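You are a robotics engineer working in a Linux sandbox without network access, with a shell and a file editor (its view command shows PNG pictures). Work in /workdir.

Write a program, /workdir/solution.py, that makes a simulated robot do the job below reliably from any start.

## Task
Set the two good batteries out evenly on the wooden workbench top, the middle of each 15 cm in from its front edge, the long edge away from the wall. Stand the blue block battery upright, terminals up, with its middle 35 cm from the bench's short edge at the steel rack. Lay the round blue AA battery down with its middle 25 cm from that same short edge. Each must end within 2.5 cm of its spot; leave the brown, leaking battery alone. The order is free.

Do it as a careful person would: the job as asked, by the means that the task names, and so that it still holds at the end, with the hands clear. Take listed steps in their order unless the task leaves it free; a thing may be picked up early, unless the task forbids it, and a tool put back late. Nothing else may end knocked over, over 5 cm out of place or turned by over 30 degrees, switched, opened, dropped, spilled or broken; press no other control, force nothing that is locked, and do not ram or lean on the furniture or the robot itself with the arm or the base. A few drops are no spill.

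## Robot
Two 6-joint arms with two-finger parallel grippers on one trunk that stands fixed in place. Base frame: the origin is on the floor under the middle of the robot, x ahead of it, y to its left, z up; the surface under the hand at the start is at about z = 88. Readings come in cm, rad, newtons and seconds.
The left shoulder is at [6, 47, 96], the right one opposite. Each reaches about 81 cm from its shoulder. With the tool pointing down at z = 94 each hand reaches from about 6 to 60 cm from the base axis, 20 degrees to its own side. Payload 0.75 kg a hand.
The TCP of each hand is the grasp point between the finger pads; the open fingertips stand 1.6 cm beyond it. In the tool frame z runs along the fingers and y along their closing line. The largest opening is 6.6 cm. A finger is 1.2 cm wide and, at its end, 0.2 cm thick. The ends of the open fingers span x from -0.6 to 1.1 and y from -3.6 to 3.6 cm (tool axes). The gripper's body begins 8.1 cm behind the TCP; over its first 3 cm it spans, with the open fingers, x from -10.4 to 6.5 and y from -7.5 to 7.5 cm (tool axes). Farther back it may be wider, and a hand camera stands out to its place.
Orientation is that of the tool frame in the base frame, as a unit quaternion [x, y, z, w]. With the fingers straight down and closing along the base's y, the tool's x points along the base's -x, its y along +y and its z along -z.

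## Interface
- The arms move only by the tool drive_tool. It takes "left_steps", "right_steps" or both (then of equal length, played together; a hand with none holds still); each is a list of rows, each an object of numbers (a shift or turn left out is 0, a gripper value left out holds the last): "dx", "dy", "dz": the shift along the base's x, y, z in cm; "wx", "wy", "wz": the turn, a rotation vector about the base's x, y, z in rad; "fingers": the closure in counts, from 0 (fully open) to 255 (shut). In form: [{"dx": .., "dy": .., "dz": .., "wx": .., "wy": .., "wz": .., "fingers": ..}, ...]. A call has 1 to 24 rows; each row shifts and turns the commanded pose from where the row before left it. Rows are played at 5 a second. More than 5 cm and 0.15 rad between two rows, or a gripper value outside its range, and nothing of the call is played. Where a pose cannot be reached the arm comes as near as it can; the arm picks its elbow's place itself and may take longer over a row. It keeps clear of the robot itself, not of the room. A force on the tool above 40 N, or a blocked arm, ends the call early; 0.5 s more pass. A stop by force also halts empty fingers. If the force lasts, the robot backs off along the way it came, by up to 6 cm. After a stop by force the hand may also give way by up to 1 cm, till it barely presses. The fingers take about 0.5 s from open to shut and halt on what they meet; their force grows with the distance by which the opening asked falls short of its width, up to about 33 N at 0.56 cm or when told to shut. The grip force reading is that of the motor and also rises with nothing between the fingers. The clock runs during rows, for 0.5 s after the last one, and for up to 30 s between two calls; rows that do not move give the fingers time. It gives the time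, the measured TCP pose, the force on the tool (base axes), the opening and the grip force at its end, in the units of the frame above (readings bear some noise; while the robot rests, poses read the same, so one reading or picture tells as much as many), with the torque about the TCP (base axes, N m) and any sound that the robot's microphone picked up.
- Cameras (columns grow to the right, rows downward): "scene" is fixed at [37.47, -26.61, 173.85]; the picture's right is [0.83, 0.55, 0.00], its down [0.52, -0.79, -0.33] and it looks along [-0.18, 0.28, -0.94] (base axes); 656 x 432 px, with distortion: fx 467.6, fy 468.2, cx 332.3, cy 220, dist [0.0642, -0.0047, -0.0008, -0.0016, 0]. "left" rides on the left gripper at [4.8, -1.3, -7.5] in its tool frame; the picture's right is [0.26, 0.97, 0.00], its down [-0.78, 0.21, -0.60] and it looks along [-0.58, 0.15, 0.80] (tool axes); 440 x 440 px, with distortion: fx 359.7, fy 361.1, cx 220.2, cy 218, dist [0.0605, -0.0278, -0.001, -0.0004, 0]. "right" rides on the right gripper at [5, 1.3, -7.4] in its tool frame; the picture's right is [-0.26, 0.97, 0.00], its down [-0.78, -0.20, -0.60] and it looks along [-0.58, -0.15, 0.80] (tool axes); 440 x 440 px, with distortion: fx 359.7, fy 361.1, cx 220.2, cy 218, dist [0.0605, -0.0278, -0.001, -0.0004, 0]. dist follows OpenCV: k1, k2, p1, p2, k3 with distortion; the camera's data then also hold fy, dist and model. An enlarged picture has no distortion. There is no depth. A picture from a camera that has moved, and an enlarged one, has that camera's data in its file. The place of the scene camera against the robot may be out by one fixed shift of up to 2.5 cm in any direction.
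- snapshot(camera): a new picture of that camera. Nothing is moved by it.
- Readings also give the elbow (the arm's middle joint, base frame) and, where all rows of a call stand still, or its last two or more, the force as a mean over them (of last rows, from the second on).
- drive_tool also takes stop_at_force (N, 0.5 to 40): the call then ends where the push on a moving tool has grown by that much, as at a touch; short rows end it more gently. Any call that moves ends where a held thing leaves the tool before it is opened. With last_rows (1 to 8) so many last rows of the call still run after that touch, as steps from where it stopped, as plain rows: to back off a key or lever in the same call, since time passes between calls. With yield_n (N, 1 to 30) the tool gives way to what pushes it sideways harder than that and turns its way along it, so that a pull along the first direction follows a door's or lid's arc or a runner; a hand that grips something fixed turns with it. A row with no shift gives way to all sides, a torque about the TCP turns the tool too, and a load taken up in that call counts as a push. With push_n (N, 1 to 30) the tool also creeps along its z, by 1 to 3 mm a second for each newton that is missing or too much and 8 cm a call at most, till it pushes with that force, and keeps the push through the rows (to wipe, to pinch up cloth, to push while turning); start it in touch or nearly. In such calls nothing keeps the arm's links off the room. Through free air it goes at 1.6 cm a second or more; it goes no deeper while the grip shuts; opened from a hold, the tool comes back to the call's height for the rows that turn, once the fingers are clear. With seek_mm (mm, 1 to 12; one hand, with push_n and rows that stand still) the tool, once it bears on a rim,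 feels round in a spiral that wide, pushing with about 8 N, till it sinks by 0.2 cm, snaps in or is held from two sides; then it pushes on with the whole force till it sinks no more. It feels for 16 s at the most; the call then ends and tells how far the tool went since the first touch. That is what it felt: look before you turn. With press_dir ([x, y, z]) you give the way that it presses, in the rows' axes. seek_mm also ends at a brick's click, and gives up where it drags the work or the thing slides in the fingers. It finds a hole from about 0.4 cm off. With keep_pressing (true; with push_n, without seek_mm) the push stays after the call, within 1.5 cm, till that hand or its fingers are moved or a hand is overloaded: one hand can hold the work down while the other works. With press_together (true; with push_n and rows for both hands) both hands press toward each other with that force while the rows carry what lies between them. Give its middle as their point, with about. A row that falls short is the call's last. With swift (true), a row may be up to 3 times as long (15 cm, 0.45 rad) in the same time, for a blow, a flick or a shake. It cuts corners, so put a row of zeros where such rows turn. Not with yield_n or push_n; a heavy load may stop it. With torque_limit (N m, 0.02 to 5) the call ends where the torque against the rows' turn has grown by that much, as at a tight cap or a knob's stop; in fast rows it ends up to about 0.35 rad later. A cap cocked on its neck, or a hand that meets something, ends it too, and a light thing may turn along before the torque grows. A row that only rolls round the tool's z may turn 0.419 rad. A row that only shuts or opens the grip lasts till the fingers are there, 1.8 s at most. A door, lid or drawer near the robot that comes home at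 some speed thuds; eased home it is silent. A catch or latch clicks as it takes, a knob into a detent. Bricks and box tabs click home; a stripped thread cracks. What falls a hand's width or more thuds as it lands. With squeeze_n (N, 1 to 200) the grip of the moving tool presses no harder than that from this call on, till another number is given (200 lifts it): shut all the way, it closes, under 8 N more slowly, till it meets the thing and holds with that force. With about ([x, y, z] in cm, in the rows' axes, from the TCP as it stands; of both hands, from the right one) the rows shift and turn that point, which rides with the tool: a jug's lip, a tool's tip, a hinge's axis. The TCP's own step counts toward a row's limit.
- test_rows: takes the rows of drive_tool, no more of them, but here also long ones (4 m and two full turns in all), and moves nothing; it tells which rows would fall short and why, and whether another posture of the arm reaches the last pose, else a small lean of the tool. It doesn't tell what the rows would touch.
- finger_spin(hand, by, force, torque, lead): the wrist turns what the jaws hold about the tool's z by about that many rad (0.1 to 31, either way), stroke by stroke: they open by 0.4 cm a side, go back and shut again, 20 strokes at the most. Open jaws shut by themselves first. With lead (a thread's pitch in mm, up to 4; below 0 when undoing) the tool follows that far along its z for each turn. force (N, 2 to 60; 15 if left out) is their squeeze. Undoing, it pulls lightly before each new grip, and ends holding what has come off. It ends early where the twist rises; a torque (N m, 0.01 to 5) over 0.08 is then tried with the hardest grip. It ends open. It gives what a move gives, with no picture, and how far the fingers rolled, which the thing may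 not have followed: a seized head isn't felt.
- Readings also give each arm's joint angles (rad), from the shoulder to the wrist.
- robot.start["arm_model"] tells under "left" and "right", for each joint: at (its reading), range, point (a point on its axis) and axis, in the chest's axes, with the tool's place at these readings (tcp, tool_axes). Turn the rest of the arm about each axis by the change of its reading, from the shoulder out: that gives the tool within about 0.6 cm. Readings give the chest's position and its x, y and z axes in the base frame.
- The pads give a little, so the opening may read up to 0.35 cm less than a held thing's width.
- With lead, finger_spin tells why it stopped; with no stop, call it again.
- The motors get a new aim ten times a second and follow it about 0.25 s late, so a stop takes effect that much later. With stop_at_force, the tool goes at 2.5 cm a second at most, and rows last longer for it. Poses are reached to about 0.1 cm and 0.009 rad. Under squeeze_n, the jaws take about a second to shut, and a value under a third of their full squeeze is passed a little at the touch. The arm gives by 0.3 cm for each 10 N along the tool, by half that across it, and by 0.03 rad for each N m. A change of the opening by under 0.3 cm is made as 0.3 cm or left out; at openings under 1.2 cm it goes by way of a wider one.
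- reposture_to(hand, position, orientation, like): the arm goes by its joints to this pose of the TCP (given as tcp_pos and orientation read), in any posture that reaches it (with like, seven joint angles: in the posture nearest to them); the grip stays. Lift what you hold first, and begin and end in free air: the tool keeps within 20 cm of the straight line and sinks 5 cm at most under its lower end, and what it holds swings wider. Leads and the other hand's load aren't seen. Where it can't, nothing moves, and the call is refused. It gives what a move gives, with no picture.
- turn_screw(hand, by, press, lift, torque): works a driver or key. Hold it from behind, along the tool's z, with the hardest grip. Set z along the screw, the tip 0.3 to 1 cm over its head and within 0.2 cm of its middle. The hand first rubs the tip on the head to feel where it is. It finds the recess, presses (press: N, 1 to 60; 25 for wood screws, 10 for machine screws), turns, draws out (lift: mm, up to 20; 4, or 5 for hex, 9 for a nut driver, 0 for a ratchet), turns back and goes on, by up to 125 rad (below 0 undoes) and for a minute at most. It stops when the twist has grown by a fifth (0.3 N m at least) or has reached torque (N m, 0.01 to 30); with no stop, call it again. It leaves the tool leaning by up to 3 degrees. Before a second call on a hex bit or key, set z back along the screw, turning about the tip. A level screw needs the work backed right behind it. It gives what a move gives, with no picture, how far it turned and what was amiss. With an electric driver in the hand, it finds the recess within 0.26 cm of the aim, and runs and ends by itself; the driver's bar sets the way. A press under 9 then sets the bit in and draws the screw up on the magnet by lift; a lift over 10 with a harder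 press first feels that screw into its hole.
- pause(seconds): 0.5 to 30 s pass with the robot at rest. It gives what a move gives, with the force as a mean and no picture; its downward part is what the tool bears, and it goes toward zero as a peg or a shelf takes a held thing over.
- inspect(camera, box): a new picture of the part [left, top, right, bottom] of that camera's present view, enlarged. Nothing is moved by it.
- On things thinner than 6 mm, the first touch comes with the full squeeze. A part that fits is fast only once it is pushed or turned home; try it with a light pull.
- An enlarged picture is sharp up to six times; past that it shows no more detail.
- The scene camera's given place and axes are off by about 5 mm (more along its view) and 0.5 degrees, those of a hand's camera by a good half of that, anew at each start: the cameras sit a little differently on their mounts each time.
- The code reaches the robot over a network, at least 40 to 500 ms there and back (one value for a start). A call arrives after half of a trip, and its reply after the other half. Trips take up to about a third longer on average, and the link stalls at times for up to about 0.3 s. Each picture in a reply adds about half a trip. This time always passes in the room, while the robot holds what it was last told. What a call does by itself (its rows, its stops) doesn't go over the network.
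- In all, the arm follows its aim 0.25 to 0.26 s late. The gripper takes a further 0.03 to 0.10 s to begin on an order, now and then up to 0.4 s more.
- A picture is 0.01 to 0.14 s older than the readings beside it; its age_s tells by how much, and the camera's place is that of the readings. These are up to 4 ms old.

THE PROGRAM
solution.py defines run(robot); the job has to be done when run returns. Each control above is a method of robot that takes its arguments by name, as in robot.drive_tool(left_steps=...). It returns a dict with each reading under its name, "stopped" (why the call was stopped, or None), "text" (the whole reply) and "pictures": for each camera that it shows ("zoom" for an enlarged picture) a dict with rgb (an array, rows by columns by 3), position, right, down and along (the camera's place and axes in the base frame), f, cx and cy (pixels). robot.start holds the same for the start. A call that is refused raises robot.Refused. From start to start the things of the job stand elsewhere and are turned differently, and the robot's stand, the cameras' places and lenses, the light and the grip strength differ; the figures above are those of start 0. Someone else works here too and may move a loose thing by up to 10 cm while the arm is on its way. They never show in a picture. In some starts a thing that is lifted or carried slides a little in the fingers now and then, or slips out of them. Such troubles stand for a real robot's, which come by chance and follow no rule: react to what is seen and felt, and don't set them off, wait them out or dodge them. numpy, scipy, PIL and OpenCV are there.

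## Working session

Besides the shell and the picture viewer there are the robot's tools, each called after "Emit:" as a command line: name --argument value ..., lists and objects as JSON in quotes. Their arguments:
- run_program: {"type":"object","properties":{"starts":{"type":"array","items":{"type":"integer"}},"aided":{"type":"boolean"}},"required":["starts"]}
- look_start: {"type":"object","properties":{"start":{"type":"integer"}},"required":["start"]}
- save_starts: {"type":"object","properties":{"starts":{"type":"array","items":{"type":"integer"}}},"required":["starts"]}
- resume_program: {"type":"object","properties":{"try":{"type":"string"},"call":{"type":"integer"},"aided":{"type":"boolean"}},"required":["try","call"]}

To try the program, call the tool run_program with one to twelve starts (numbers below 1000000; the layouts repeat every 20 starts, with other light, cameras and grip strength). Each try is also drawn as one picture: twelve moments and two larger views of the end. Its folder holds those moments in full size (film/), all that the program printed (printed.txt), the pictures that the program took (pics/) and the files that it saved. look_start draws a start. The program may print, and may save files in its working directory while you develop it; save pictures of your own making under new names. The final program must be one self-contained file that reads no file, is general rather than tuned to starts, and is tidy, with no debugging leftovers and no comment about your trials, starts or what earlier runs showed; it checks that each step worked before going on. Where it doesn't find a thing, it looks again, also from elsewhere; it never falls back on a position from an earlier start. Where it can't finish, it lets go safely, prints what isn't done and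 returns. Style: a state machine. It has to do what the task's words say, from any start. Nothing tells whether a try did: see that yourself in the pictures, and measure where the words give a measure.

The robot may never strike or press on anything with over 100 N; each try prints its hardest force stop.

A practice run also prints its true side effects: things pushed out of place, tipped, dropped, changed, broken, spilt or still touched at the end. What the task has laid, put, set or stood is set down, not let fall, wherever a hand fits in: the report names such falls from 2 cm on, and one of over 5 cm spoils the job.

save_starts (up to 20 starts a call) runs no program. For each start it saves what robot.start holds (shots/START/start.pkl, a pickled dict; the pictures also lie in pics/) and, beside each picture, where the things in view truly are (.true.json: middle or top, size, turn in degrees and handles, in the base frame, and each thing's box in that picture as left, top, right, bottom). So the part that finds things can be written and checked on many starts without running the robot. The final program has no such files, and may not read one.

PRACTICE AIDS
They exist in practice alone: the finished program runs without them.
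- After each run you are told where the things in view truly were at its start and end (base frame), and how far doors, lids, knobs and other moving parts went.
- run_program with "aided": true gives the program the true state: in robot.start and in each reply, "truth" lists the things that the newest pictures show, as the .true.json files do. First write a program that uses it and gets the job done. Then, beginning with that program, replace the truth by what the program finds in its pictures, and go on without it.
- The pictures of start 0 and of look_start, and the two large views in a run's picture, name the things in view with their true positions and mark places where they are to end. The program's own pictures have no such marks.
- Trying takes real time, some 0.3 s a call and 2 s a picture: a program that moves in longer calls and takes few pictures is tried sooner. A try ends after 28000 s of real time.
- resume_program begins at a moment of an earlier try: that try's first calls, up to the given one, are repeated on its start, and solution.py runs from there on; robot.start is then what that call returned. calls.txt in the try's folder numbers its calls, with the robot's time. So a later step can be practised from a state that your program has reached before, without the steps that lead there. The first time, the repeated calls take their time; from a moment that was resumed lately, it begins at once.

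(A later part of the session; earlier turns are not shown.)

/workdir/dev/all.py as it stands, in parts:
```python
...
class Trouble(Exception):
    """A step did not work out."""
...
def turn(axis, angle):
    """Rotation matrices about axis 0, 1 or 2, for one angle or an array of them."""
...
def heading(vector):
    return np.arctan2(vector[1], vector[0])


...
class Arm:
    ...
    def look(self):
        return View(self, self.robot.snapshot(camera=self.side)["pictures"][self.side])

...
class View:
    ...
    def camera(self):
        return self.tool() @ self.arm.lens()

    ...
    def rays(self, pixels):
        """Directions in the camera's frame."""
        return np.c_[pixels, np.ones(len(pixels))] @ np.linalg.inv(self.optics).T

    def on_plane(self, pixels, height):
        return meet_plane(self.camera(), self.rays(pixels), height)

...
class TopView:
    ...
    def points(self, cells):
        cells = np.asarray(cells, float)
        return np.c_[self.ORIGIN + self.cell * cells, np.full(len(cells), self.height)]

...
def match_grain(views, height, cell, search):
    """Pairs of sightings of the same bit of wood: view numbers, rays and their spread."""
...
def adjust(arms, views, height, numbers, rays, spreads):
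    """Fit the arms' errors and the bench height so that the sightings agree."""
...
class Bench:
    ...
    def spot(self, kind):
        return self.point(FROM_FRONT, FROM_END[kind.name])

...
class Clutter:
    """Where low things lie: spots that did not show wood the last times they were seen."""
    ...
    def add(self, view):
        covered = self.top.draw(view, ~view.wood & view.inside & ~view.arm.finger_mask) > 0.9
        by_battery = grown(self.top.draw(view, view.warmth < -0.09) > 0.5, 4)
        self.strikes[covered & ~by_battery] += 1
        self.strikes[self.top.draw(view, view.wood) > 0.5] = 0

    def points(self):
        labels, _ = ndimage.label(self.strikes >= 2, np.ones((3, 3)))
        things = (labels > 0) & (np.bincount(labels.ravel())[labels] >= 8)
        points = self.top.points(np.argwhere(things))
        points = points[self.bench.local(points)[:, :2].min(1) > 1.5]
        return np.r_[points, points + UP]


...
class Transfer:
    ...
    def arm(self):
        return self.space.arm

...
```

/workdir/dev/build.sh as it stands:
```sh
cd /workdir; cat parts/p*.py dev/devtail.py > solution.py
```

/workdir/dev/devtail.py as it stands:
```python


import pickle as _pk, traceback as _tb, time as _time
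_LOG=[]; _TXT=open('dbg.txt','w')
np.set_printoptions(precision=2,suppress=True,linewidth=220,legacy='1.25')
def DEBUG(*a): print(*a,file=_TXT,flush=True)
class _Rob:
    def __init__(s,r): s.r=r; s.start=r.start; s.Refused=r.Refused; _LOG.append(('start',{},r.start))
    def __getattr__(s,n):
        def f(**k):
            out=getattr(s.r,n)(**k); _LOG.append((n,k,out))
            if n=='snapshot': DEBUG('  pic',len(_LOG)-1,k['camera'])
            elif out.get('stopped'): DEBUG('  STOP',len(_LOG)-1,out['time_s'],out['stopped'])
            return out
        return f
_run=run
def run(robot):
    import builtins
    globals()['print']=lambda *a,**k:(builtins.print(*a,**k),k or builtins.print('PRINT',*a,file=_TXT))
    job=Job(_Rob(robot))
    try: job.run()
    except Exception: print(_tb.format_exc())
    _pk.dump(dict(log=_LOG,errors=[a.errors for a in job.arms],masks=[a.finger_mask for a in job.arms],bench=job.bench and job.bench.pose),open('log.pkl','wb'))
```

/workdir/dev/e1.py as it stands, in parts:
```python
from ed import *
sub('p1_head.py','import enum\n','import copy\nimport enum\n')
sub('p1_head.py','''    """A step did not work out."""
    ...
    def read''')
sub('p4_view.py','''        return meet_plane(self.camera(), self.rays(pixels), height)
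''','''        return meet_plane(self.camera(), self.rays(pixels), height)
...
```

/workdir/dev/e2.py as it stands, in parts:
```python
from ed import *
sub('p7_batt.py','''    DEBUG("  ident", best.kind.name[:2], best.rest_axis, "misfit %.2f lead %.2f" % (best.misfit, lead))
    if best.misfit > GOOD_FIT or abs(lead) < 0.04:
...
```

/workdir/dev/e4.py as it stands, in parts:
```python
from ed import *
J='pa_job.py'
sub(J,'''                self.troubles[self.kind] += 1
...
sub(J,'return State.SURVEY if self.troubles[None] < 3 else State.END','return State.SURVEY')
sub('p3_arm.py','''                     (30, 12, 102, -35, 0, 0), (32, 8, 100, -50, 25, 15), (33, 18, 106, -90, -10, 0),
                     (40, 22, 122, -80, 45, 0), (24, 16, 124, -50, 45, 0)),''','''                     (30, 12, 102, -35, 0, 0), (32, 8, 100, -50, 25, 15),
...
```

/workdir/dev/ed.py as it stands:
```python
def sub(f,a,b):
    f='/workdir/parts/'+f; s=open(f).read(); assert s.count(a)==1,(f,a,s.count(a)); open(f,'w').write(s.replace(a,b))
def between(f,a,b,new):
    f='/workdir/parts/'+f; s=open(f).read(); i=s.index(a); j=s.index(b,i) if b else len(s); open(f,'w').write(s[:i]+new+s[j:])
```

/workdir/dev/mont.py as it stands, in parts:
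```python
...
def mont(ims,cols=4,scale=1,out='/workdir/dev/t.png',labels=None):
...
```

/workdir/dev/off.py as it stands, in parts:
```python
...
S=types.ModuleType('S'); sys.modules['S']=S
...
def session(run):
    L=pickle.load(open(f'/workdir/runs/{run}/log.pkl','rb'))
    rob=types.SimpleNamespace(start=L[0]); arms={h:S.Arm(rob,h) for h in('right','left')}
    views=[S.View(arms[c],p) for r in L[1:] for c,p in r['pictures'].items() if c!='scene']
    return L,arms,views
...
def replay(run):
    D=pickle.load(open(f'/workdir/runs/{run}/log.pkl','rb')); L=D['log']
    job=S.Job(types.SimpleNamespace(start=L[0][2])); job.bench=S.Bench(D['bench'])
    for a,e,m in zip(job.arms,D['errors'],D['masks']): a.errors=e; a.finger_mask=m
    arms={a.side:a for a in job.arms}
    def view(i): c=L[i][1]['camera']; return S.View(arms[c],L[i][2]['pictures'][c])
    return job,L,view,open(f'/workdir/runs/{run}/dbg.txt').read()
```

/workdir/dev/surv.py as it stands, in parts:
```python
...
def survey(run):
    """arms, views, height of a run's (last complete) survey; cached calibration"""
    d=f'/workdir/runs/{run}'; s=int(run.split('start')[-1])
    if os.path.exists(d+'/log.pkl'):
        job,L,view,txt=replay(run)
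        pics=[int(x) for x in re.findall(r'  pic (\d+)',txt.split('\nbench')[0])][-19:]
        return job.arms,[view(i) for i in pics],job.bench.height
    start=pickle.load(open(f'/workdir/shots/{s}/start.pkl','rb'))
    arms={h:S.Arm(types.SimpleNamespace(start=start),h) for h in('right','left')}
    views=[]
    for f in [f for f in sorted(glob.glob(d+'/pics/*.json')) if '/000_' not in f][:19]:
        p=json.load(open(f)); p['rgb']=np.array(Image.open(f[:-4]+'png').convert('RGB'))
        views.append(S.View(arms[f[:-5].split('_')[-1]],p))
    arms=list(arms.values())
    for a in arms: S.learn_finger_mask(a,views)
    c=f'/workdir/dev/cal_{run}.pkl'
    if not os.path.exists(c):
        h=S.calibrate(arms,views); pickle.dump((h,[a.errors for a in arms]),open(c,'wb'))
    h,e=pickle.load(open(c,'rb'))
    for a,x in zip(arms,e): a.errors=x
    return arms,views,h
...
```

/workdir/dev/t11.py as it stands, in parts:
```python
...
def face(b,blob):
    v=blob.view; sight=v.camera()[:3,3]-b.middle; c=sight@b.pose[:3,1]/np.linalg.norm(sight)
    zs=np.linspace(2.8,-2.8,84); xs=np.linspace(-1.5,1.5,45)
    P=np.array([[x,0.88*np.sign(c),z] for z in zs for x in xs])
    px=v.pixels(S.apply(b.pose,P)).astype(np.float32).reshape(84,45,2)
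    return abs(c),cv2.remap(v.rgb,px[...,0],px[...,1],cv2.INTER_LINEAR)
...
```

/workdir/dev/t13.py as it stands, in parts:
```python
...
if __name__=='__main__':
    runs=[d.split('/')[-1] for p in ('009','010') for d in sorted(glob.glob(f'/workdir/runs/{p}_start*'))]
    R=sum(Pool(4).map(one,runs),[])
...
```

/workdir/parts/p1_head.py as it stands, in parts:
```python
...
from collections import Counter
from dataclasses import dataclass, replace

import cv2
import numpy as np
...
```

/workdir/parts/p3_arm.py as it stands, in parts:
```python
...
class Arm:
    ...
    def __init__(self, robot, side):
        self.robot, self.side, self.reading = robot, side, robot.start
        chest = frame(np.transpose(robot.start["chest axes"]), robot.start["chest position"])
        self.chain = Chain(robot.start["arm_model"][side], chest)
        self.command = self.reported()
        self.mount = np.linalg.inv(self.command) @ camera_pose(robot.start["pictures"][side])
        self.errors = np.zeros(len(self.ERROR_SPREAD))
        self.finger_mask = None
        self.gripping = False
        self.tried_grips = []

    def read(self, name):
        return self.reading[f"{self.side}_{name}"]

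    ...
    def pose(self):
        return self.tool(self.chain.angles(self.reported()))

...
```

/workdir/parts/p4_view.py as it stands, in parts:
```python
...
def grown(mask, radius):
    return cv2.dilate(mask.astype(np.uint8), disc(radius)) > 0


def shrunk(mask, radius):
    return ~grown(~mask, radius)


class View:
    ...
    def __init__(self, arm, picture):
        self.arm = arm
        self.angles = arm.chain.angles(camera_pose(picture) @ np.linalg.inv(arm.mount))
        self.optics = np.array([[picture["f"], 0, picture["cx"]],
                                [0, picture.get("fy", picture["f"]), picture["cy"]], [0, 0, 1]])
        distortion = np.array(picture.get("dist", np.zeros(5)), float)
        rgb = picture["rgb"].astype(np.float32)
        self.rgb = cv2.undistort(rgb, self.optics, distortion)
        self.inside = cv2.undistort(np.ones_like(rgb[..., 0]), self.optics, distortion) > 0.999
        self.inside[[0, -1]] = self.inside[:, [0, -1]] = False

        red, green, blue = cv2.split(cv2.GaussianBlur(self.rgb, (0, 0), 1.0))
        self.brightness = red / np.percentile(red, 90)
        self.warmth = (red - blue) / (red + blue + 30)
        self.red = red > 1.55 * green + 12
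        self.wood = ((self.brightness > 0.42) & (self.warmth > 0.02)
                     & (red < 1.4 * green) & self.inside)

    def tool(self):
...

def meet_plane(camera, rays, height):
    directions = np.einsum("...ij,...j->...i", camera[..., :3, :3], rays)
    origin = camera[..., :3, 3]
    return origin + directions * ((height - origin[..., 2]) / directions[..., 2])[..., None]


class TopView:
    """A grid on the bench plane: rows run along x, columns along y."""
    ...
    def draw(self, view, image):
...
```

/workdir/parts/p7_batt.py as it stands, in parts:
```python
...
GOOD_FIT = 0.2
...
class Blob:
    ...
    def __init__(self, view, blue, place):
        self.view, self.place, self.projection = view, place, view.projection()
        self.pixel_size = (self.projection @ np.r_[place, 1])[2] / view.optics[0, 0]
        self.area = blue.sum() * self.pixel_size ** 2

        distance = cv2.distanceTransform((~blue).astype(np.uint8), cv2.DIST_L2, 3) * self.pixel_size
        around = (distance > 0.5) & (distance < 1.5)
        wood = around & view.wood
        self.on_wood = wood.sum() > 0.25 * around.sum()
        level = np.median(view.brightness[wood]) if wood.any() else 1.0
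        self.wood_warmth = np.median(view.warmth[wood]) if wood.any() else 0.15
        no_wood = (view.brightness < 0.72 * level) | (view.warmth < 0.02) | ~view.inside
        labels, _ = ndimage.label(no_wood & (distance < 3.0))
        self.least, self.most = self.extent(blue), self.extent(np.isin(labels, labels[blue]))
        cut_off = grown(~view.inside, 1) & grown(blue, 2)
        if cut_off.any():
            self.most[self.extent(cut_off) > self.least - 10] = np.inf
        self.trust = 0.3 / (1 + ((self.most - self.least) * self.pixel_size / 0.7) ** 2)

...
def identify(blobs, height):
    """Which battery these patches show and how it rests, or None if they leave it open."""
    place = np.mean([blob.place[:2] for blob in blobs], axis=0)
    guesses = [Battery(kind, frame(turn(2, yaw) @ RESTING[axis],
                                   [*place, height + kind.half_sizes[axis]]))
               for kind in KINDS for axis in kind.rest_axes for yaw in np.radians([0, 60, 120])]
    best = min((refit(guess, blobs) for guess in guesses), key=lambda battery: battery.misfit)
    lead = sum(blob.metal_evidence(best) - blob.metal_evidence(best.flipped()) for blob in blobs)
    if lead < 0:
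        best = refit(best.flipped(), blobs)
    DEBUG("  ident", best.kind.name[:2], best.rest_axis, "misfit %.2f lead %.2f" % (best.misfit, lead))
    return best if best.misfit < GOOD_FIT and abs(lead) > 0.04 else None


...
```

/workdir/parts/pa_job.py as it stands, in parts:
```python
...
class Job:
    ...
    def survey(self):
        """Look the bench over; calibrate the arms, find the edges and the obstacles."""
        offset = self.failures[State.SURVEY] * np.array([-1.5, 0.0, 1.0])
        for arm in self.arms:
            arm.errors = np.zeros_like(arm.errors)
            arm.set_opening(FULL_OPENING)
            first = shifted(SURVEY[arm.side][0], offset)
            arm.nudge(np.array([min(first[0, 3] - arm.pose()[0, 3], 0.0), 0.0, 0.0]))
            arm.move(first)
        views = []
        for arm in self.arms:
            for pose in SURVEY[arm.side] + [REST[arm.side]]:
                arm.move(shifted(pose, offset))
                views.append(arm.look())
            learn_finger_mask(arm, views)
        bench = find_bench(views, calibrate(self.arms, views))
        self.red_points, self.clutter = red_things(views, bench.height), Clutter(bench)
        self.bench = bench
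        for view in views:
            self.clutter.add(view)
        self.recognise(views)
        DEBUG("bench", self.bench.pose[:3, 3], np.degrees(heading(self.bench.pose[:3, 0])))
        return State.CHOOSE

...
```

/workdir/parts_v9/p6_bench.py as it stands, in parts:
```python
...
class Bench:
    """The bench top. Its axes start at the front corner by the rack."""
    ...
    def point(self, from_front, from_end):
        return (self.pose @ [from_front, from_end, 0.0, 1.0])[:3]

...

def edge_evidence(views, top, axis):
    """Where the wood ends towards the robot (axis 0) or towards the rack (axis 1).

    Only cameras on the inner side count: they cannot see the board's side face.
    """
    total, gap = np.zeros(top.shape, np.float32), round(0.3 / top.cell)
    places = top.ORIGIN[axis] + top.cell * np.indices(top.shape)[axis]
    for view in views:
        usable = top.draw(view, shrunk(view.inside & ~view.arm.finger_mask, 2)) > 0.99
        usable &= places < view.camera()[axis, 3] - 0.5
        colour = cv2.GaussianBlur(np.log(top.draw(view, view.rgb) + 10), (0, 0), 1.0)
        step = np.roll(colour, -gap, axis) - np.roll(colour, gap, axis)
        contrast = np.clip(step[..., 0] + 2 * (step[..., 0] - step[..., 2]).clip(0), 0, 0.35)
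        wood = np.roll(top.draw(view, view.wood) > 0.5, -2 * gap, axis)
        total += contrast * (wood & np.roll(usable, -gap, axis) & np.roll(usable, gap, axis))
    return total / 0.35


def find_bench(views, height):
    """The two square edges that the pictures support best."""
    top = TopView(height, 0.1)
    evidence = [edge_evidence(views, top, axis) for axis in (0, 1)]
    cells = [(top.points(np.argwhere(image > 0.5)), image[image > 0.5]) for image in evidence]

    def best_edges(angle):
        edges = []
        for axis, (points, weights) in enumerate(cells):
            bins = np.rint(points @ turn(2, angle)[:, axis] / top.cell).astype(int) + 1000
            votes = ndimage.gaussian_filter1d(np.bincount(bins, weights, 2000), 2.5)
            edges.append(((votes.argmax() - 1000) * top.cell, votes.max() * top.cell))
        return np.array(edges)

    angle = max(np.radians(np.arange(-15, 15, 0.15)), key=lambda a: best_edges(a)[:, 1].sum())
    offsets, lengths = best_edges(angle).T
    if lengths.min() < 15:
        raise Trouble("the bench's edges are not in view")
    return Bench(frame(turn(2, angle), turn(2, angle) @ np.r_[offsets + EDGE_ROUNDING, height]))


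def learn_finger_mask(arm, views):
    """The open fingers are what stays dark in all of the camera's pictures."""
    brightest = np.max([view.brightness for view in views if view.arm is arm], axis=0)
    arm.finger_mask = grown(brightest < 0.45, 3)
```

View /workdir/dev/t.png

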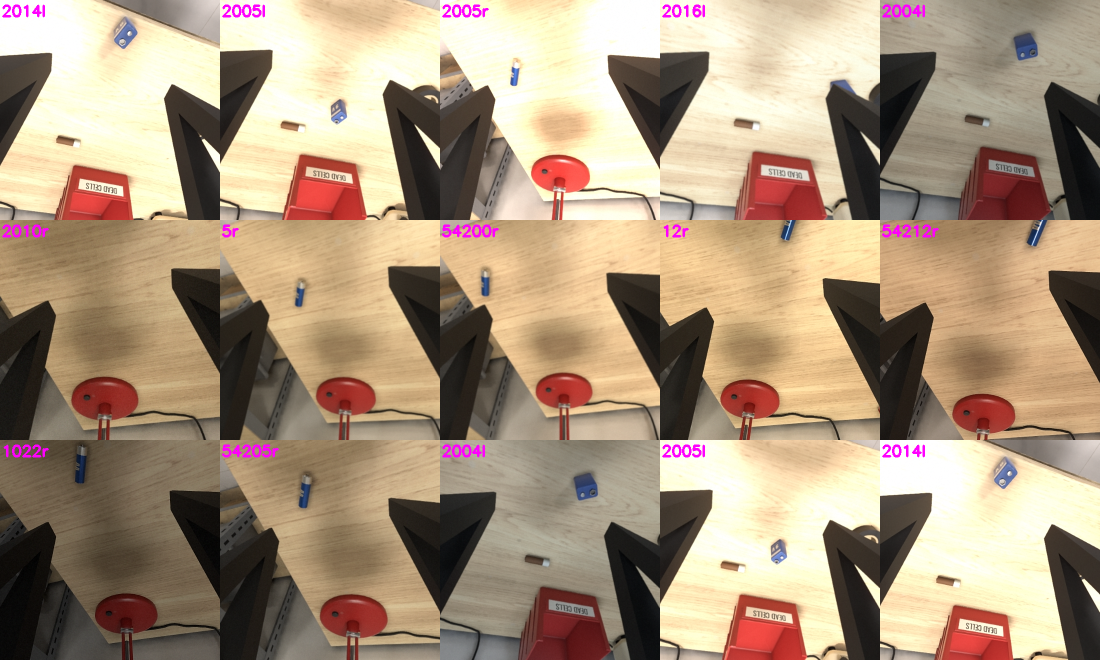

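```bash
cd /workdir && sh dev/build.sh && wc -l solution.py
```

```text
1454 solution.py
```

Emit:
run_program --starts '[2014,2005,2006,2004,54212,2010,54200,2015]'

```text
start 2014: the program ran to its end; ended at 191 s after 124 calls; force stops 0; side effects: none; picture: runs/017_start2014/film.png
truly, at the start (base frame, cm): block battery middle [28.4, 11.0, 90.4], turned -21.0 degrees; workbench top top [57.6, 45.0, 88.0], turned -90.0 degrees; aa battery middle [38.1, -29.0, 88.7], turned -30.0 degrees; leaking dead battery middle [53.0, 8.0, 88.7], turned -90.0 degrees; insulating tape middle [40.6, 31.0, 88.9], turned -90.0 degrees; desk lamp middle [63.7, -21.0, 110.8], turned -110.0 degrees; desk lamp switch middle [68.8, -27.9, 90.2], slid to -0.0 (shut 0.0, open 0.2)
truly, at the end (base frame, cm): block battery middle [42.3, 0.7, 90.4], turned -30.0 degrees; workbench top top [57.6, 45.0, 88.0], turned -90.0 degrees; aa battery middle [42.3, -9.3, 88.7], turned -15.0 degrees; insulating tape middle [40.6, 31.0, 88.9], turned -90.0 degrees; kitchen scale tare button middle [36.0, 51.5, 89.9], slid to -0.0 (shut 0.0, open 0.2); leaking dead battery middle [53.0, 8.0, 88.7], turned -90.0 degrees; right workbench drawer middle [45.3, 9.6, 75.8], slid to 0.0 (shut 0.0, open 38.5); kitchen scale middle [44.6, 57.0, 88.9], turned -90.0 degrees
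truly, parts that move: desk lamp switch slides from 0 (shut) to 2 (open) mm: -0 at the start, -0 to -0 on the way, -0 at the end; kitchen scale tare button slides from 0 (shut) to 2 (open) mm: -0 at the start, -0 to -0 on the way, -0 at the end; right workbench drawer slides from 0 (shut) to 385 (open) mm: 0 at the start, 0 to 0 on the way, 0 at the end
The AA battery is in its place.
The block battery is in its place.

start 2005: the program ran to its end; ended at 293 s after 176 calls; force stops 0; side effects: none; picture: runs/017_start2005/film.png
truly, at the start (base frame, cm): block battery middle [40.9, 15.7, 90.4], turned -32.0 degrees; aa battery middle [34.4, -24.6, 88.7], turned -30.0 degrees; leaking dead battery middle [48.0, 8.0, 88.7], turned -90.0 degrees; insulating tape middle [35.6, 31.0, 88.9], turned -90.0 degrees; desk lamp middle [58.5, -20.7, 110.8], turned -113.0 degrees; desk lamp switch middle [63.3, -27.8, 90.2], slid to -0.0 (shut 0.0, open 0.2)
truly, at the end (base frame, cm): block battery middle [40.9, 15.7, 90.4], turned -32.0 degrees; workbench top top [52.6, 45.0, 88.0], turned -90.0 degrees; aa battery middle [37.5, -9.9, 88.7], turned -75.0 degrees; insulating tape middle [35.6, 31.0, 88.9], turned -90.0 degrees; kitchen scale tare button middle [31.0, 51.5, 89.9], slid to -0.0 (shut 0.0, open 0.2); leaking dead battery middle [48.0, 8.0, 88.7], turned -90.0 degrees; kitchen scale middle [39.6, 57.0, 88.9], turned -90.0 degrees; desk lamp middle [58.5, -20.7, 110.8], turned -113.0 degrees; desk lamp switch middle [63.3, -27.8, 90.2], slid to -0.0 (shut 0.0, open 0.2)
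truly, parts that move: desk lamp switch slides from 0 (shut) to 2 (open) mm: -0 at the start, -0 to -0 on the way, -0 at the end; kitchen scale tare button slides from 0 (shut) to 2 (open) mm: -0 at the start, -0 to -0 on the way, -0 at the end; right workbench drawer slides from 0 (shut) to 385 (open) mm: 0 at the start, 0 to 0 on the way, 0 at the end
LIFT: the right arm stopped: stopped in row 7 (right hand): the held thing left the tool; the commanded pose is now the measured one
PLAN: no hand can bring the block battery to its spot
PLAN: no hand can bring the block battery to its spot
PLAN: no hand can bring the block battery to its spot
PLAN: no hand can bring the block battery to its spot
PLAN: no hand can bring the block battery to its spot
PLAN: no hand can bring the block battery to its spot
PLAN: no hand can bring the block battery to its spot
PLAN: no hand can bring the block battery to its spot
PLAN: no hand can bring the block battery to its spot
PLAN: no hand can bring the block battery to its spot
The AA battery is in its place.
The block battery is NOT in its place.

start 2006: the program ran to its end; ended at 228 s after 123 calls; force stops 0; side effects: none; picture: runs/017_start2006/film.png
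truly, at the start (base frame, cm): block battery middle [45.8, 20.3, 90.4], turned -47.0 degrees; workbench top top [52.6, 40.0, 88.0], turned -90.0 degrees; aa battery middle [28.1, -19.3, 88.7], turned -30.0 degrees; leaking dead battery middle [48.0, 3.0, 88.7], turned -90.0 degrees; insulating tape middle [35.6, 26.0, 88.9], turned -90.0 degrees; desk lamp middle [58.7, -26.0, 110.8], turned -110.0 degrees; battery bin middle [67.6, 13.0, 94.2], turned -90.0 degrees; kitchen scale tare button middle [31.0, 46.5, 89.9], slid to -0.0 (shut 0.0, open 0.2)
truly, at the end (base frame, cm): block battery middle [37.3, -4.3, 90.4], turned -75.0 degrees; workbench top top [52.6, 40.0, 88.0], turned -90.0 degrees; aa battery middle [37.2, -14.0, 88.7], turned -29.0 degrees; insulating tape middle [35.6, 26.0, 88.9], turned -90.0 degrees; kitchen scale tare button middle [31.0, 46.5, 89.9], slid to -0.0 (shut 0.0, open 0.2); kitchen scale middle [39.6, 52.0, 88.9], turned -90.0 degrees; leaking dead battery middle [48.0, 3.0, 88.7], turned -90.0 degrees; right workbench drawer middle [40.3, 4.6, 75.8], slid to 0.0 (shut 0.0, open 38.5); desk lamp middle [58.7, -26.0, 110.8], turned -110.0 degrees
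truly, parts that move: kitchen scale tare button slides from 0 (shut) to 2 (open) mm: -0 at the start, -0 to -0 on the way, -0 at the end; desk lamp switch slides from 0 (shut) to 2 (open) mm: -0 at the start, -0 to -0 on the way, -0 at the end; right workbench drawer slides from 0 (shut) to 385 (open) mm: 0 at the start, 0 to 0 on the way, 0 at the end
The AA battery is in its place.
The block battery is in its place.

start 2004: the program ran to its end; ended at 192 s after 119 calls; force stops 0; side effects: none; picture: runs/017_start2004/film.png
truly, at the start (base frame, cm): block battery middle [30.9, 10.8, 90.4], turned 121.0 degrees; aa battery middle [30.7, -23.1, 88.7], turned -30.0 degrees; leaking dead battery middle [48.0, 8.0, 88.7], turned -90.0 degrees; insulating tape middle [35.6, 31.0, 88.9], turned -90.0 degrees; desk lamp middle [58.7, -21.0, 110.8], turned -110.0 degrees; desk lamp switch middle [63.8, -27.9, 90.2], slid to -0.0 (shut 0.0, open 0.2); battery bin middle [67.6, 18.0, 94.2], turned -90.0 degrees
truly, at the end (base frame, cm): block battery middle [37.3, 0.6, 90.4], turned 121.0 degrees; workbench top top [52.6, 45.0, 88.0], turned -90.0 degrees; aa battery middle [37.4, -9.1, 88.7], turned -15.0 degrees; insulating tape middle [35.6, 31.0, 88.9], turned -90.0 degrees; kitchen scale tare button middle [31.0, 51.5, 89.9], slid to -0.0 (shut 0.0, open 0.2); leaking dead battery middle [48.0, 8.0, 88.7], turned -90.0 degrees; right workbench drawer middle [40.3, 9.6, 75.8], slid to 0.0 (shut 0.0, open 38.5); kitchen scale middle [39.6, 57.0, 88.9], turned -90.0 degrees; desk lamp middle [58.7, -21.0, 110.8], turned -110.0 degrees
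truly, parts that move: desk lamp switch slides from 0 (shut) to 2 (open) mm: -0 at the start, -0 to -0 on the way, -0 at the end; kitchen scale tare button slides from 0 (shut) to 2 (open) mm: -0 at the start, -0 to -0 on the way, -0 at the end; right workbench drawer slides from 0 (shut) to 385 (open) mm: 0 at the start, 0 to 0 on the way, 0 at the end
The AA battery is in its place.
The block battery is in its place.

start 54212: the program ran to its end; ended at 203 s after 126 calls; force stops 0; side effects: none; picture: runs/017_start54212/film.png
truly, at the start (base frame, cm): block battery middle [42.6, 25.1, 90.4], turned -159.0 degrees; workbench top top [52.6, 45.0, 88.0], turned -90.0 degrees; aa battery middle [26.0, -6.7, 88.7], turned -30.0 degrees; insulating tape middle [35.6, 31.0, 88.9], turned -90.0 degrees; leaking dead battery middle [48.0, 8.0, 88.7], turned -90.0 degrees; desk lamp middle [58.7, -21.0, 110.8], turned -110.0 degrees; desk lamp switch middle [63.8, -27.9, 90.2], slid to -0.0 (shut 0.0, open 0.2)
truly, at the end (base frame, cm): block battery middle [37.2, 0.7, 90.4], turned -180.0 degrees; workbench top top [52.6, 45.0, 88.0], turned -90.0 degrees; aa battery middle [37.5, -9.4, 88.7], turned -44.0 degrees; insulating tape middle [35.6, 31.0, 88.9], turned -90.0 degrees; kitchen scale tare button middle [31.0, 51.5, 89.9], slid to -0.0 (shut 0.0, open 0.2); leaking dead battery middle [48.0, 8.0, 88.7], turned -90.0 degrees; kitchen scale middle [39.6, 57.0, 88.9], turned -90.0 degrees; desk lamp middle [58.7, -21.0, 110.8], turned -110.0 degrees
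truly, parts that move: desk lamp switch slides from 0 (shut) to 2 (open) mm: -0 at the start, -0 to -0 on the way, -0 at the end; kitchen scale tare button slides from 0 (shut) to 2 (open) mm: -0 at the start, -0 to -0 on the way, -0 at the end; right workbench drawer slides from 0 (shut) to 385 (open) mm: 0 at the start, 0 to 0 on the way, 0 at the end; radio tuning knob turns from 0 (shut) to 270 (open) degrees: 0 at the start, 0 to 0 on the way, 0 at the end; radio volume knob turns from 0 (shut) to 270 (open) degrees: 0 at the start, 0 to 0 on the way, 0 at the end
APPROACH: the AA battery is not where it was
The AA battery is in its place.
The block battery is in its place.

start 2010: the program ran to its end; ended at 189 s after 124 calls; force stops 0; side effects: none; picture: runs/017_start2010/film.png
truly, at the start (base frame, cm): block battery middle [37.9, 19.3, 90.4], turned -178.0 degrees; workbench top top [52.6, 45.0, 88.0], turned -90.0 degrees; aa battery middle [24.8, -9.2, 88.7], turned -30.0 degrees; insulating tape middle [35.6, 31.0, 88.9], turned -90.0 degrees; leaking dead battery middle [48.0, 8.0, 88.7], turned -90.0 degrees; desk lamp middle [58.7, -21.0, 110.8], turned -110.0 degrees; desk lamp switch middle [63.8, -27.9, 90.2], slid to -0.0 (shut 0.0, open 0.2); kitchen scale tare button middle [31.0, 51.5, 89.9], slid to -0.0 (shut 0.0, open 0.2); battery bin middle [67.6, 18.0, 94.2], turned -90.0 degrees
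truly, at the end (base frame, cm): block battery middle [37.3, 0.9, 90.4], turned 164.0 degrees; workbench top top [52.6, 45.0, 88.0], turned -90.0 degrees; aa battery middle [37.3, -9.6, 88.7], turned -76.0 degrees; insulating tape middle [35.6, 31.0, 88.9], turned -90.0 degrees; kitchen scale tare button middle [31.0, 51.5, 89.9], slid to -0.0 (shut 0.0, open 0.2); leaking dead battery middle [48.0, 8.0, 88.7], turned -90.0 degrees; kitchen scale middle [39.6, 57.0, 88.9], turned -90.0 degrees; desk lamp middle [58.7, -21.0, 110.8], turned -110.0 degrees
truly, parts that move: desk lamp switch slides from 0 (shut) to 2 (open) mm: -0 at the start, -0 to -0 on the way, -0 at the end; kitchen scale tare button slides from 0 (shut) to 2 (open) mm: -0 at the start, -0 to -0 on the way, -0 at the end; right workbench drawer slides from 0 (shut) to 385 (open) mm: 0 at the start, 0 to 0 on the way, 0 at the end; radio tuning knob turns from 0 (shut) to 270 (open) degrees: 0 at the start, 0 to 0 on the way, 0 at the end
APPROACH: the AA battery is not where it was
The block battery slid in the fingers.
The AA battery is in its place.
The block battery is in its place.

start 54200: the program ran to its end; ended at 192 s after 119 calls; force stops 0; side effects: none; picture: runs/017_start54200/film.png
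truly, at the start (base frame, cm): block battery middle [40.7, 10.2, 90.4], turned 112.0 degrees; workbench top top [52.6, 45.0, 88.0], turned -90.0 degrees; aa battery middle [30.3, -29.5, 88.7], turned -30.0 degrees; leaking dead battery middle [48.0, 8.0, 88.7], turned -90.0 degrees; insulating tape middle [35.6, 31.0, 88.9], turned -90.0 degrees; desk lamp middle [58.7, -21.0, 110.8], turned -110.0 degrees; battery bin middle [67.6, 18.0, 94.2], turned -90.0 degrees
truly, at the end (base frame, cm): block battery middle [37.4, 0.6, 90.4], turned 105.0 degrees; workbench top top [52.6, 45.0, 88.0], turned -90.0 degrees; aa battery middle [37.5, -9.2, 88.7], turned -12.0 degrees; insulating tape middle [35.6, 31.0, 88.9], turned -90.0 degrees; kitchen scale tare button middle [31.0, 51.5, 89.9], slid to -0.0 (shut 0.0, open 0.2); leaking dead battery middle [48.0, 8.0, 88.7], turned -90.0 degrees; kitchen scale middle [39.6, 57.0, 88.9], turned -90.0 degrees; desk lamp middle [58.7, -21.0, 110.8], turned -110.0 degrees
truly, parts that move: kitchen scale tare button slides from 0 (shut) to 2 (open) mm: -0 at the start, -0 to -0 on the way, -0 at the end; desk lamp switch slides from 0 (shut) to 2 (open) mm: -0 at the start, -0 to -0 on the way, -0 at the end; right workbench drawer slides from 0 (shut) to 385 (open) mm: 0 at the start, 0 to 0 on the way, 0 at the end
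The AA battery is in its place.
The block battery is in its place.

start 2015: the program ran to its end; ended at 200 s after 121 calls; force stops 0; side effects: none; picture: runs/017_start2015/film.png
truly, at the start (base frame, cm): block battery middle [41.4, 15.5, 90.4], turned -38.0 degrees; aa battery middle [33.7, -22.3, 88.7], turned -30.0 degrees; leaking dead battery middle [48.0, 3.0, 88.7], turned -90.0 degrees; insulating tape middle [35.6, 26.0, 88.9], turned -90.0 degrees; desk lamp middle [58.7, -26.0, 110.8], turned -110.0 degrees; desk lamp switch middle [63.8, -32.9, 90.2], slid to -0.0 (shut 0.0, open 0.2); battery bin middle [67.6, 13.0, 94.2], turned -90.0 degrees
truly, at the end (base frame, cm): block battery middle [37.3, -4.4, 90.4], turned -60.0 degrees; workbench top top [52.6, 40.0, 88.0], turned -90.0 degrees; aa battery middle [37.3, -14.5, 88.7], turned -15.0 degrees; insulating tape middle [35.6, 26.0, 88.9], turned -90.0 degrees; kitchen scale tare button middle [31.0, 46.5, 89.9], slid to -0.0 (shut 0.0, open 0.2); kitchen scale middle [39.6, 52.0, 88.9], turned -90.0 degrees; leaking dead battery middle [48.0, 3.0, 88.7], turned -90.0 degrees; desk lamp middle [58.7, -26.0, 110.8], turned -110.0 degrees
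truly, parts that move: desk lamp switch slides from 0 (shut) to 2 (open) mm: -0 at the start, -0 to -0 on the way, -0 at the end; kitchen scale tare button slides from 0 (shut) to 2 (open) mm: -0 at the start, -0 to -0 on the way, -0 at the end
The AA battery is in its place.
The block battery is in its place.
```

```bash
cd /workdir/dev && cat > t15.py <<'EOF'
from surv import *
run='017_start2005'
job,L,view,txt=replay(run)
idx=[i for i,l in enumerate(L) if l[0]=='snapshot']
cl=S.Clutter(job.bench); ims=[];lab=[]
for i in idx[:32]:
    v=view(i); cl.add(v)
    if i in idx[10:14]+idx[29:32]:
        ims.append(v.rgb.clip(0,255).astype('u1')); lab.append(i)
for i in lab[:]: ims.append((view(i).wood*255).astype('u1')); lab.append(i)
mont(ims,7,.4,labels=lab)
P=cl.points(); print(len(P)//2,'clutter cells; near spot',(np.linalg.norm((P-job.bench.spot(S.BLOCK))[:,:2],axis=1)<4).sum()//2,'near block',(np.linalg.norm(P[:,:2]-[40.9,15.7],axis=1)<4).sum()//2)
print([l for l in txt.split('\n') if l.startswith('bench')])
EOF
python t15.py
```

```text
3703 clutter cells; near spot 201 near block 46
['bench [ 21.05 -34.58  88.18] -0.7499999999999664']
```

View /workdir/dev/t.png

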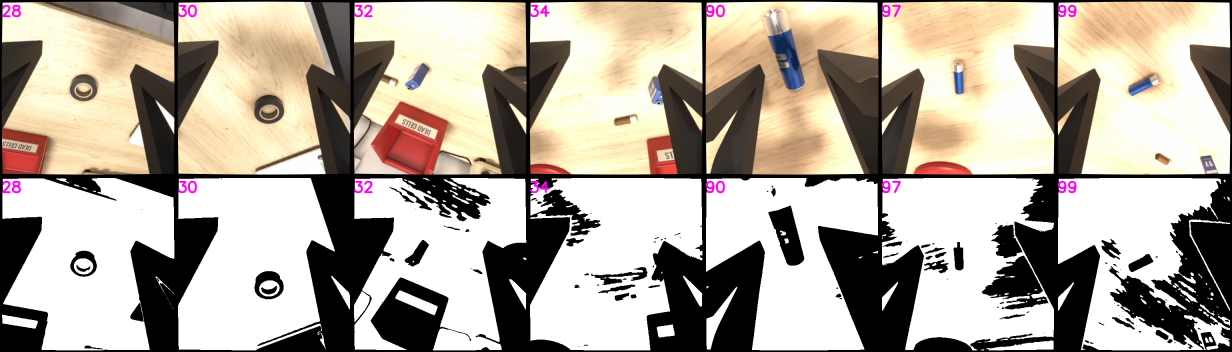

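```bash
cd /workdir/dev && nproc && cat > t16.py <<'EOF'
from surv import *
from multiprocessing import Pool
def runs():
    seen={}
    for p in('017','012','011','010','009','008'):
        for d in sorted(glob.glob(f'/workdir/runs/{p}_start*')):
            s=int(d.split('start')[-1]); seen.setdefault(s,d.split('/')[-1])
    return list(seen.values())
def corner(run): return np.array([21.6,-35.0])+off(int(run.split('start')[-1])%20)[:2]
def one(run):
    arms,views,h=survey(run); c=corner(run); out=[]
    for a in arms:
        vs=[v for v in views if v.arm is a]; on=[];offb=[];pool=[];sat=[];offsat=[]
        for v in vs:
            px=np.argwhere(v.inside[::4,::4]&~a.finger_mask[::4,::4])*4; r,cc=px.T
            cam=v.camera(); d=v.rays(px[:,::-1].astype(float))@cam[:3,:3].T; P=v.on_plane(px[:,::-1].astype(float),h)[:,:2]-c
            down=d[:,2]<-0.1; R=v.rgb[r,cc,0]; br=v.brightness[r,cc]>0.42; w=v.warmth[r,cc]
            ok=br&(R<1.4*v.rgb[r,cc,1]); un=R<240
            m=down&(P[:,0]>1)&(P[:,0]<24)&(P[:,1]>1)&(P[:,1]<58)&ok
            on.append(w[m&un]); sat.append(~un[m]); pool.append(w[ok&un])
            m=down&(P[:,0]<-.5)&ok&(cam[0,3]>c[0]); offb.append(w[m&un]); offsat.append(~un[m])
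        on,offb,pool,sat,offsat=map(np.concatenate,(on,offb,pool,sat,offsat)); m=np.median(on)
        out.append([int(run.split('start')[-1]),m,*(np.percentile(on,[2,10])-m),*(np.percentile(offb,[50,90])-m if len(offb)>50 else[np.nan]*2),*(np.percentile(pool,[60,75,85])-m),sat.mean(),offsat.mean() if len(offsat) else 0])
    return out
if __name__=='__main__':
    R=np.array(sum(Pool(4).map(one,runs()),[])); np.set_printoptions(precision=3)
    print(len(R),'med on2 on10 off50 off90 pool60 pool75 pool85 sat offsat')
    for q in(0,5,50,95,100): print(q,np.nanpercentile(R[:,1:],q,axis=0))
    print(R[np.isin(R[:,0],[1028,2005,2014,2004])])
EOF
OMP_NUM_THREADS=1 python t16.py
```

```text
2
80 med on2 on10 off50 off90 pool60 pool75 pool85 sat offsat
0 [ 0.082 -0.396 -0.295 -0.177 -0.149 -0.112 -0.039  0.001  0.     0.   ]
5 [ 0.122 -0.342 -0.11  -0.139 -0.133 -0.086 -0.003  0.006  0.     0.   ]
50 [ 0.166 -0.031 -0.017 -0.129 -0.124  0.001  0.008  0.013  0.239  0.   ]
95 [ 0.215 -0.024 -0.014 -0.112 -0.098  0.006  0.015  0.022  0.882  0.17 ]
100 [ 0.227 -0.019 -0.011 -0.081 -0.023  0.009  0.03   0.044  0.964  0.487]
[[2004.       0.127   -0.024   -0.013   -0.134   -0.131    0.001    0.006    0.011    0.002    0.   ]
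 [2004.       0.082   -0.025   -0.015   -0.125   -0.123    0.002    0.009    0.014    0.       0.   ]
 [2005.       0.215   -0.352   -0.187   -0.171   -0.146   -0.107   -0.014    0.005    0.962    0.487]
 [2005.       0.18    -0.271   -0.021   -0.129   -0.117   -0.031    0.001    0.01     0.878    0.024]
 [2014.       0.16    -0.043   -0.022   -0.133   -0.127   -0.009    0.003    0.008    0.658    0.   ]
 [2014.       0.176   -0.396   -0.295   -0.14    -0.136   -0.11    -0.039    0.001    0.96     0.168]
 [1028.       0.168   -0.114   -0.019   -0.135   -0.129   -0.014    0.001    0.008    0.732    0.014]
 [1028.       0.215   -0.342   -0.107   -0.131   -0.124   -0.085   -0.002    0.008    0.872    0.21 ]]
```

```bash
cd /workdir/dev && cat > e5.py <<'EOF'
from ed import *
sub('p1_head.py','from dataclasses import dataclass, replace\n','from dataclasses import dataclass, replace\nfrom functools import cached_property\n')
sub('p3_arm.py','        self.finger_mask = None\n','        self.finger_mask = self.wood_warmth = None\n')
sub('p4_view.py','''        self.wood = ((self.brightness > 0.42) & (self.warmth > 0.02)
                     & (red < 1.4 * green) & self.inside)
''','''        self.pale = (self.brightness > 0.42) & (red < 1.4 * green) & self.inside
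        self.burnt_out = red > 240

    @cached_property
    def wood(self):
        """What is about as warm in colour as the bench top, or too bright to tell."""
        return self.pale & ((self.warmth > self.arm.wood_warmth - 0.085) | self.burnt_out)
''')
sub('p4_view.py','''def meet_plane(''','''def learn_camera(arm, views):
    """The fingers stay dark in all of a camera's pictures; the wood is their warmest surface."""
    own = [view for view in views if view.arm is arm]
    arm.finger_mask = grown(np.max([view.brightness for view in own], axis=0) < 0.45, 3)
    warmth = np.concatenate([view.warmth[view.pale & ~view.burnt_out] for view in own])
    arm.wood_warmth = np.percentile(warmth, 80)


def meet_plane(''')
between('p6_bench.py','\n\ndef learn_finger_mask',None,'\n\n')
sub('pa_job.py','learn_finger_mask(arm, views)','learn_camera(arm, views)')
between('p6_bench.py','def edge_evidence','    cells = [','''def bare_wood(views, top):
    """Where nearly all views show wood; whatever lies below the top shifts from view to view."""
    wood, seen = np.zeros((2,) + top.shape)
    for view in views:
        wood += top.draw(view, view.wood & ~view.arm.finger_mask)
        seen += top.draw(view, view.inside & ~view.arm.finger_mask)
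    return wood > 0.75 * seen


def edge_evidence(views, top, axis):
    """Where the wood ends towards the robot (axis 0) or towards the rack (axis 1).

    Only cameras on the inner side count: they cannot see the board's side face.
    """
    total, gap = np.zeros(top.shape, np.float32), round(0.3 / top.cell)
    places = top.ORIGIN[axis] + top.cell * np.indices(top.shape)[axis]
    for view in views:
        usable = top.draw(view, shrunk(view.inside & ~view.arm.finger_mask, 2)) > 0.99
        usable &= places < view.camera()[axis, 3] - 0.5
        colour = cv2.GaussianBlur(np.log(top.draw(view, view.rgb) + 10), (0, 0), 1.0)
        step = np.roll(colour, -gap, axis) - np.roll(colour, gap, axis)
        contrast = np.clip(step[..., 0] + 2 * (step[..., 0] - step[..., 2]).clip(0), 0, 0.35)
        wood = np.roll(top.draw(view, view.wood) > 0.5, -2 * gap, axis)
        total += contrast * (wood & np.roll(usable, -gap, axis) & np.roll(usable, gap, axis))
    return total / 0.35


def find_bench(views, height):
    """The two square edges that the pictures support best, with bare wood inside of them."""
    top = TopView(height, 0.1)
    wood, inset = bare_wood(views, top), round(1.0 / top.cell)
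    evidence = [edge_evidence(views, top, axis) * np.roll(wood, -inset, axis) for axis in (0, 1)]
''')
sub('p7_batt.py','''        no_wood = (view.brightness < 0.72 * level) | (view.warmth < 0.02) | ~view.inside
''','''        no_wood = ((view.brightness < 0.72 * level) | ((view.warmth < 0.02) & ~view.wood)
                   | ~view.inside)
''')
sub('p7_batt.py','''    return best if best.misfit < GOOD_FIT and abs(lead) > 0.04 else None''','''    end_unclear = best.kind.stands and abs(lead) < 0.04
    return None if best.misfit > GOOD_FIT or end_unclear else best''')
EOF
python e5.py && sed -i 's/S.learn_finger_mask/S.learn_camera/' off.py surv.py && python - <<'EOF'
s=open('off.py').read()
s=s.replace("    return job,L,view,open(","""    txt=open(f'/workdir/runs/{run}/dbg.txt').read()
    vs=[view(int(x)) for x in re.findall(r'  pic (\\d+)',txt.split('\\nbench')[0])[-19:]]
    for a in job.arms: S.learn_camera(a,vs)
    return job,L,view,open(""")
open('off.py','w').write(s)
EOF
cat > t17.py <<'EOF'
from t16 import *
from scipy import ndimage
def one(run):
    arms,views,h=survey(run); c=corner(run)+.6
    b=S.find_bench(views,h); ang=S.heading(b.pose[:3,0])
    top=S.TopView(h,.1); wood=S.bare_wood(views,top); r=[]
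    for ax in(0,1):
        e0=S.edge_evidence(views,top,ax)
        for e in(e0*np.roll(wood,-10,ax),e0):
            P=top.points(np.argwhere(e>.5)); bins=np.rint(P@S.turn(2,ang)[:,ax]/.1).astype(int)+1000
            v=ndimage.gaussian_filter1d(np.bincount(bins,e[e>.5],2000),2.5)*.1; k=v.argmax(); m=v.max(); v[k-15:k+16]=0; r+=[m,v.max()/m]
    return [int(run.split('start')[-1]),*(b.point(15,30)[:2]-c-[15,30]),np.degrees(ang),*r]
if __name__=='__main__':
    R=np.array(Pool(2).map(one,runs()))
    print('start ex ey ang | front len,ratio (with consensus) len,ratio (without) | end ...')
    for q in(0,5,50,95,100): print(q,np.percentile(R[:,1:],q,axis=0))
    print(R[np.isin(R[:,0],[1028,2005,2014,2004])|(R[:,5]>.4)|(R[:,9]>.5)|(R[:,4]<30)])
EOF
OMP_NUM_THREADS=1 python t17.py
```

```text
start ex ey ang | front len,ratio (with consensus) len,ratio (without) | end ...
0 [ -0.76  -0.77  -1.05  49.38   0.    52.8    0.   204.3    0.03 210.39   0.05]
5 [ -0.66  -0.39  -0.9   78.26   0.    78.99   0.   214.81   0.04 224.37   0.05]
50 [  0.06   0.1    0.   106.06   0.03 107.59   0.04 244.52   0.08 251.87   0.08]
95 [  0.56   0.35   0.46 128.22   0.07 128.73   0.16 283.15   0.1  291.42   0.13]
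100 [  0.81   0.44   0.6  131.64   0.08 135.95   0.43 294.85   0.13 305.18   0.15]
[[2004.      0.23   -0.19   -0.9    99.09    0.03  100.23    0.04  234.51    0.09  245.84    0.08]
 [2005.     -0.76   -0.38   -0.75   99.34    0.07  111.28    0.09  213.31    0.09  221.18    0.09]
 [2014.      0.1     0.1     0.     81.92    0.03   82.16    0.1   231.41    0.09  232.3     0.09]
 [1028.      0.81   -0.69   -1.05   49.38    0.04   52.8     0.43  282.16    0.05  284.3     0.05]]
```

```bash
cd /workdir/dev && cat > e6.py <<'EOF'
from ed import *
between('p6_bench.py','    def best_edges','    return Bench(frame','''    def support(angle):
        """For both edges at this turn, how much speaks for each distance from the robot."""
        votes = []
        for axis, (points, weights) in enumerate(cells):
            bins = np.rint(points @ turn(2, angle)[:, axis] / top.cell).astype(int) + 1000
            votes.append(ndimage.gaussian_filter1d(np.bincount(bins, weights, 2000), 2.5))
        return np.array(votes) * top.cell

    angle = max(np.radians(np.arange(-15, 15, 0.15)), key=lambda a: support(a).max(1).sum())
    votes, distances = support(angle), (np.arange(2000) - 1000) * top.cell
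    offsets = distances[votes.argmax(1)]
    rivals = votes * (np.abs(distances - offsets[:, None]) > 1.5)
    if (votes.max(1) < np.maximum(15, 1.5 * rivals.max(1))).any():
        raise Trouble("the bench's edges are not clearly in view")
''')
EOF
python e6.py && cat > t18.py <<'EOF'
from t16 import *
def one(run):
    arms,views,h0=survey(run); s=int(run.split('start')[-1]); c=corner(run)+.6; o=off(s%20)[:2]
    old=[a.errors.copy() for a in arms]
    for a in arms: a.errors=0*a.errors
    h=88.
    for cell,search in((0.16,5.0),(0.1,1.2)):
        n,r,sp=S.match_grain(views,h,cell,search); h,agree=S.adjust(arms,views,h,n,r,sp)
        if cell>.15: n0=len(sp)
    b=S.find_bench(views,h)
    cl=S.Clutter(b); worst=0; dead=99
    def count():
        P=cl.points()[:,:2]-o; P=P[:len(P)//2]
        m=(P[:,0]<50)&(P[:,1]<42)&(P[:,1]>-33)&(np.linalg.norm(P-[48,8],axis=1)>4.5)&(np.linalg.norm(P-[35.6,31],axis=1)>6)
        return m.sum(),(np.linalg.norm(P-[48,8],axis=1)<3.5).sum()
    for v in views: cl.add(v)
    worst,dead=count()
    if os.path.exists(f'/workdir/runs/{run}/log.pkl'):
        job,L,view,txt=replay(run); state=''
        for l in txt.split('\nbench')[1].split('\n'):
            if l.startswith('STATE'): state=l.split()[1]
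            elif l.startswith('  pic') and state in('FIND','APPROACH','CHECK'):
                cl.add(view(int(l.split()[1]))); w,d=count(); worst=max(worst,w); dead=min(dead,d)
    return [s,n0,len(sp),agree.mean(),h-88,*(b.point(15,30)[:2]-c-[15,30]),worst,dead]
if __name__=='__main__':
    R=np.array(Pool(2).map(one,runs()))
    print('n_coarse n_fine agree dh ex ey phantom deadcells')
    for q in(0,5,50,95,100): print(q,np.percentile(R[:,1:],q,axis=0))
    print(R[np.isin(R[:,0],[1028,2005,2014,2004])|(R[:,7]>10)|(R[:,8]<10)])
EOF
time OMP_NUM_THREADS=1 python t18.py; sed -i "s/('009','010')/('009','010','011','017')/; s/Pool(4)/Pool(2)/; s/if r\[7\] is None or .*:/if r[7] is None:/" t13.py; OMP_NUM_THREADS=1 python t13.py
```

```text
n_coarse n_fine agree dh ex ey phantom deadcells
0 [610.   721.     0.98  -0.16  -0.76  -0.77   0.     0.  ]
5 [711.75 912.2    0.99  -0.13  -0.67  -0.39   0.     0.  ]
50 [888.5  986.     1.     0.01   0.06   0.1    0.    17.  ]
95 [1023.55 1066.8     1.      0.22    0.56    0.35    0.     29.65]
100 [1046.   1084.      1.      0.24    0.81    0.44   47.     43.  ]
[[ 2004.     888.     973.       0.99     0.07     0.23    -0.19     0.      15.  ]
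 [ 2005.     850.     968.       1.       0.21    -0.76    -0.38     0.      22.  ]
 [ 2006.     948.    1035.       1.       0.14     0.45     0.       0.       0.  ]
 [ 2014.     926.     934.       1.       0.16     0.1      0.1      0.      17.  ]
 [ 2015.     858.    1028.       1.      -0.1      0.03     0.11     0.       8.  ]
 [54212.    1046.    1054.       1.      -0.05    -0.15    -0.19     0.       0.  ]
 [ 1028.     822.     897.       1.       0.01     0.81    -0.69     0.      42.  ]
 [   17.     971.     994.       1.       0.02     0.26    -0.09     0.       9.  ]
 [   18.     888.     934.       1.      -0.02    -0.48    -0.33     0.       0.  ]
 [    6.    1034.    1082.       1.       0.11     0.45     0.       0.       0.  ]
 [    8.     610.     721.       1.      -0.06     0.7     -0.77    47.      18.  ]]
AA True 39 [0.81, 0.91, 1.56, 1.59, 1.62, 1.66, 1.81, 1.81] 3.44
AA False 166 [0.09, 0.12, 0.12, 0.19, 0.19, 0.34, 0.38, 0.44] 1.84
bl True 41 [0.39, 0.58, 0.59, 0.62, 0.63, 0.73, 0.78, 0.78] 1.91
bl False 128 [0.0, 0.1, 0.12, 0.13, 0.13, 0.14, 0.15, 0.15] 1.07
009_start15 115 False bl 2 1.19 1.83 None None
009_start18 119 False bl 2 0.97 1.18 None None
011_start8 139 False bl 1 0.02 0.0 None None
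017_start2005 44 True bl 1 0.22 0.8 None None
017_start2015 44 True bl 1 0.33 0.68 None None
real	0m57.262s
user	1m48.116s
sys	0m4.238s
```

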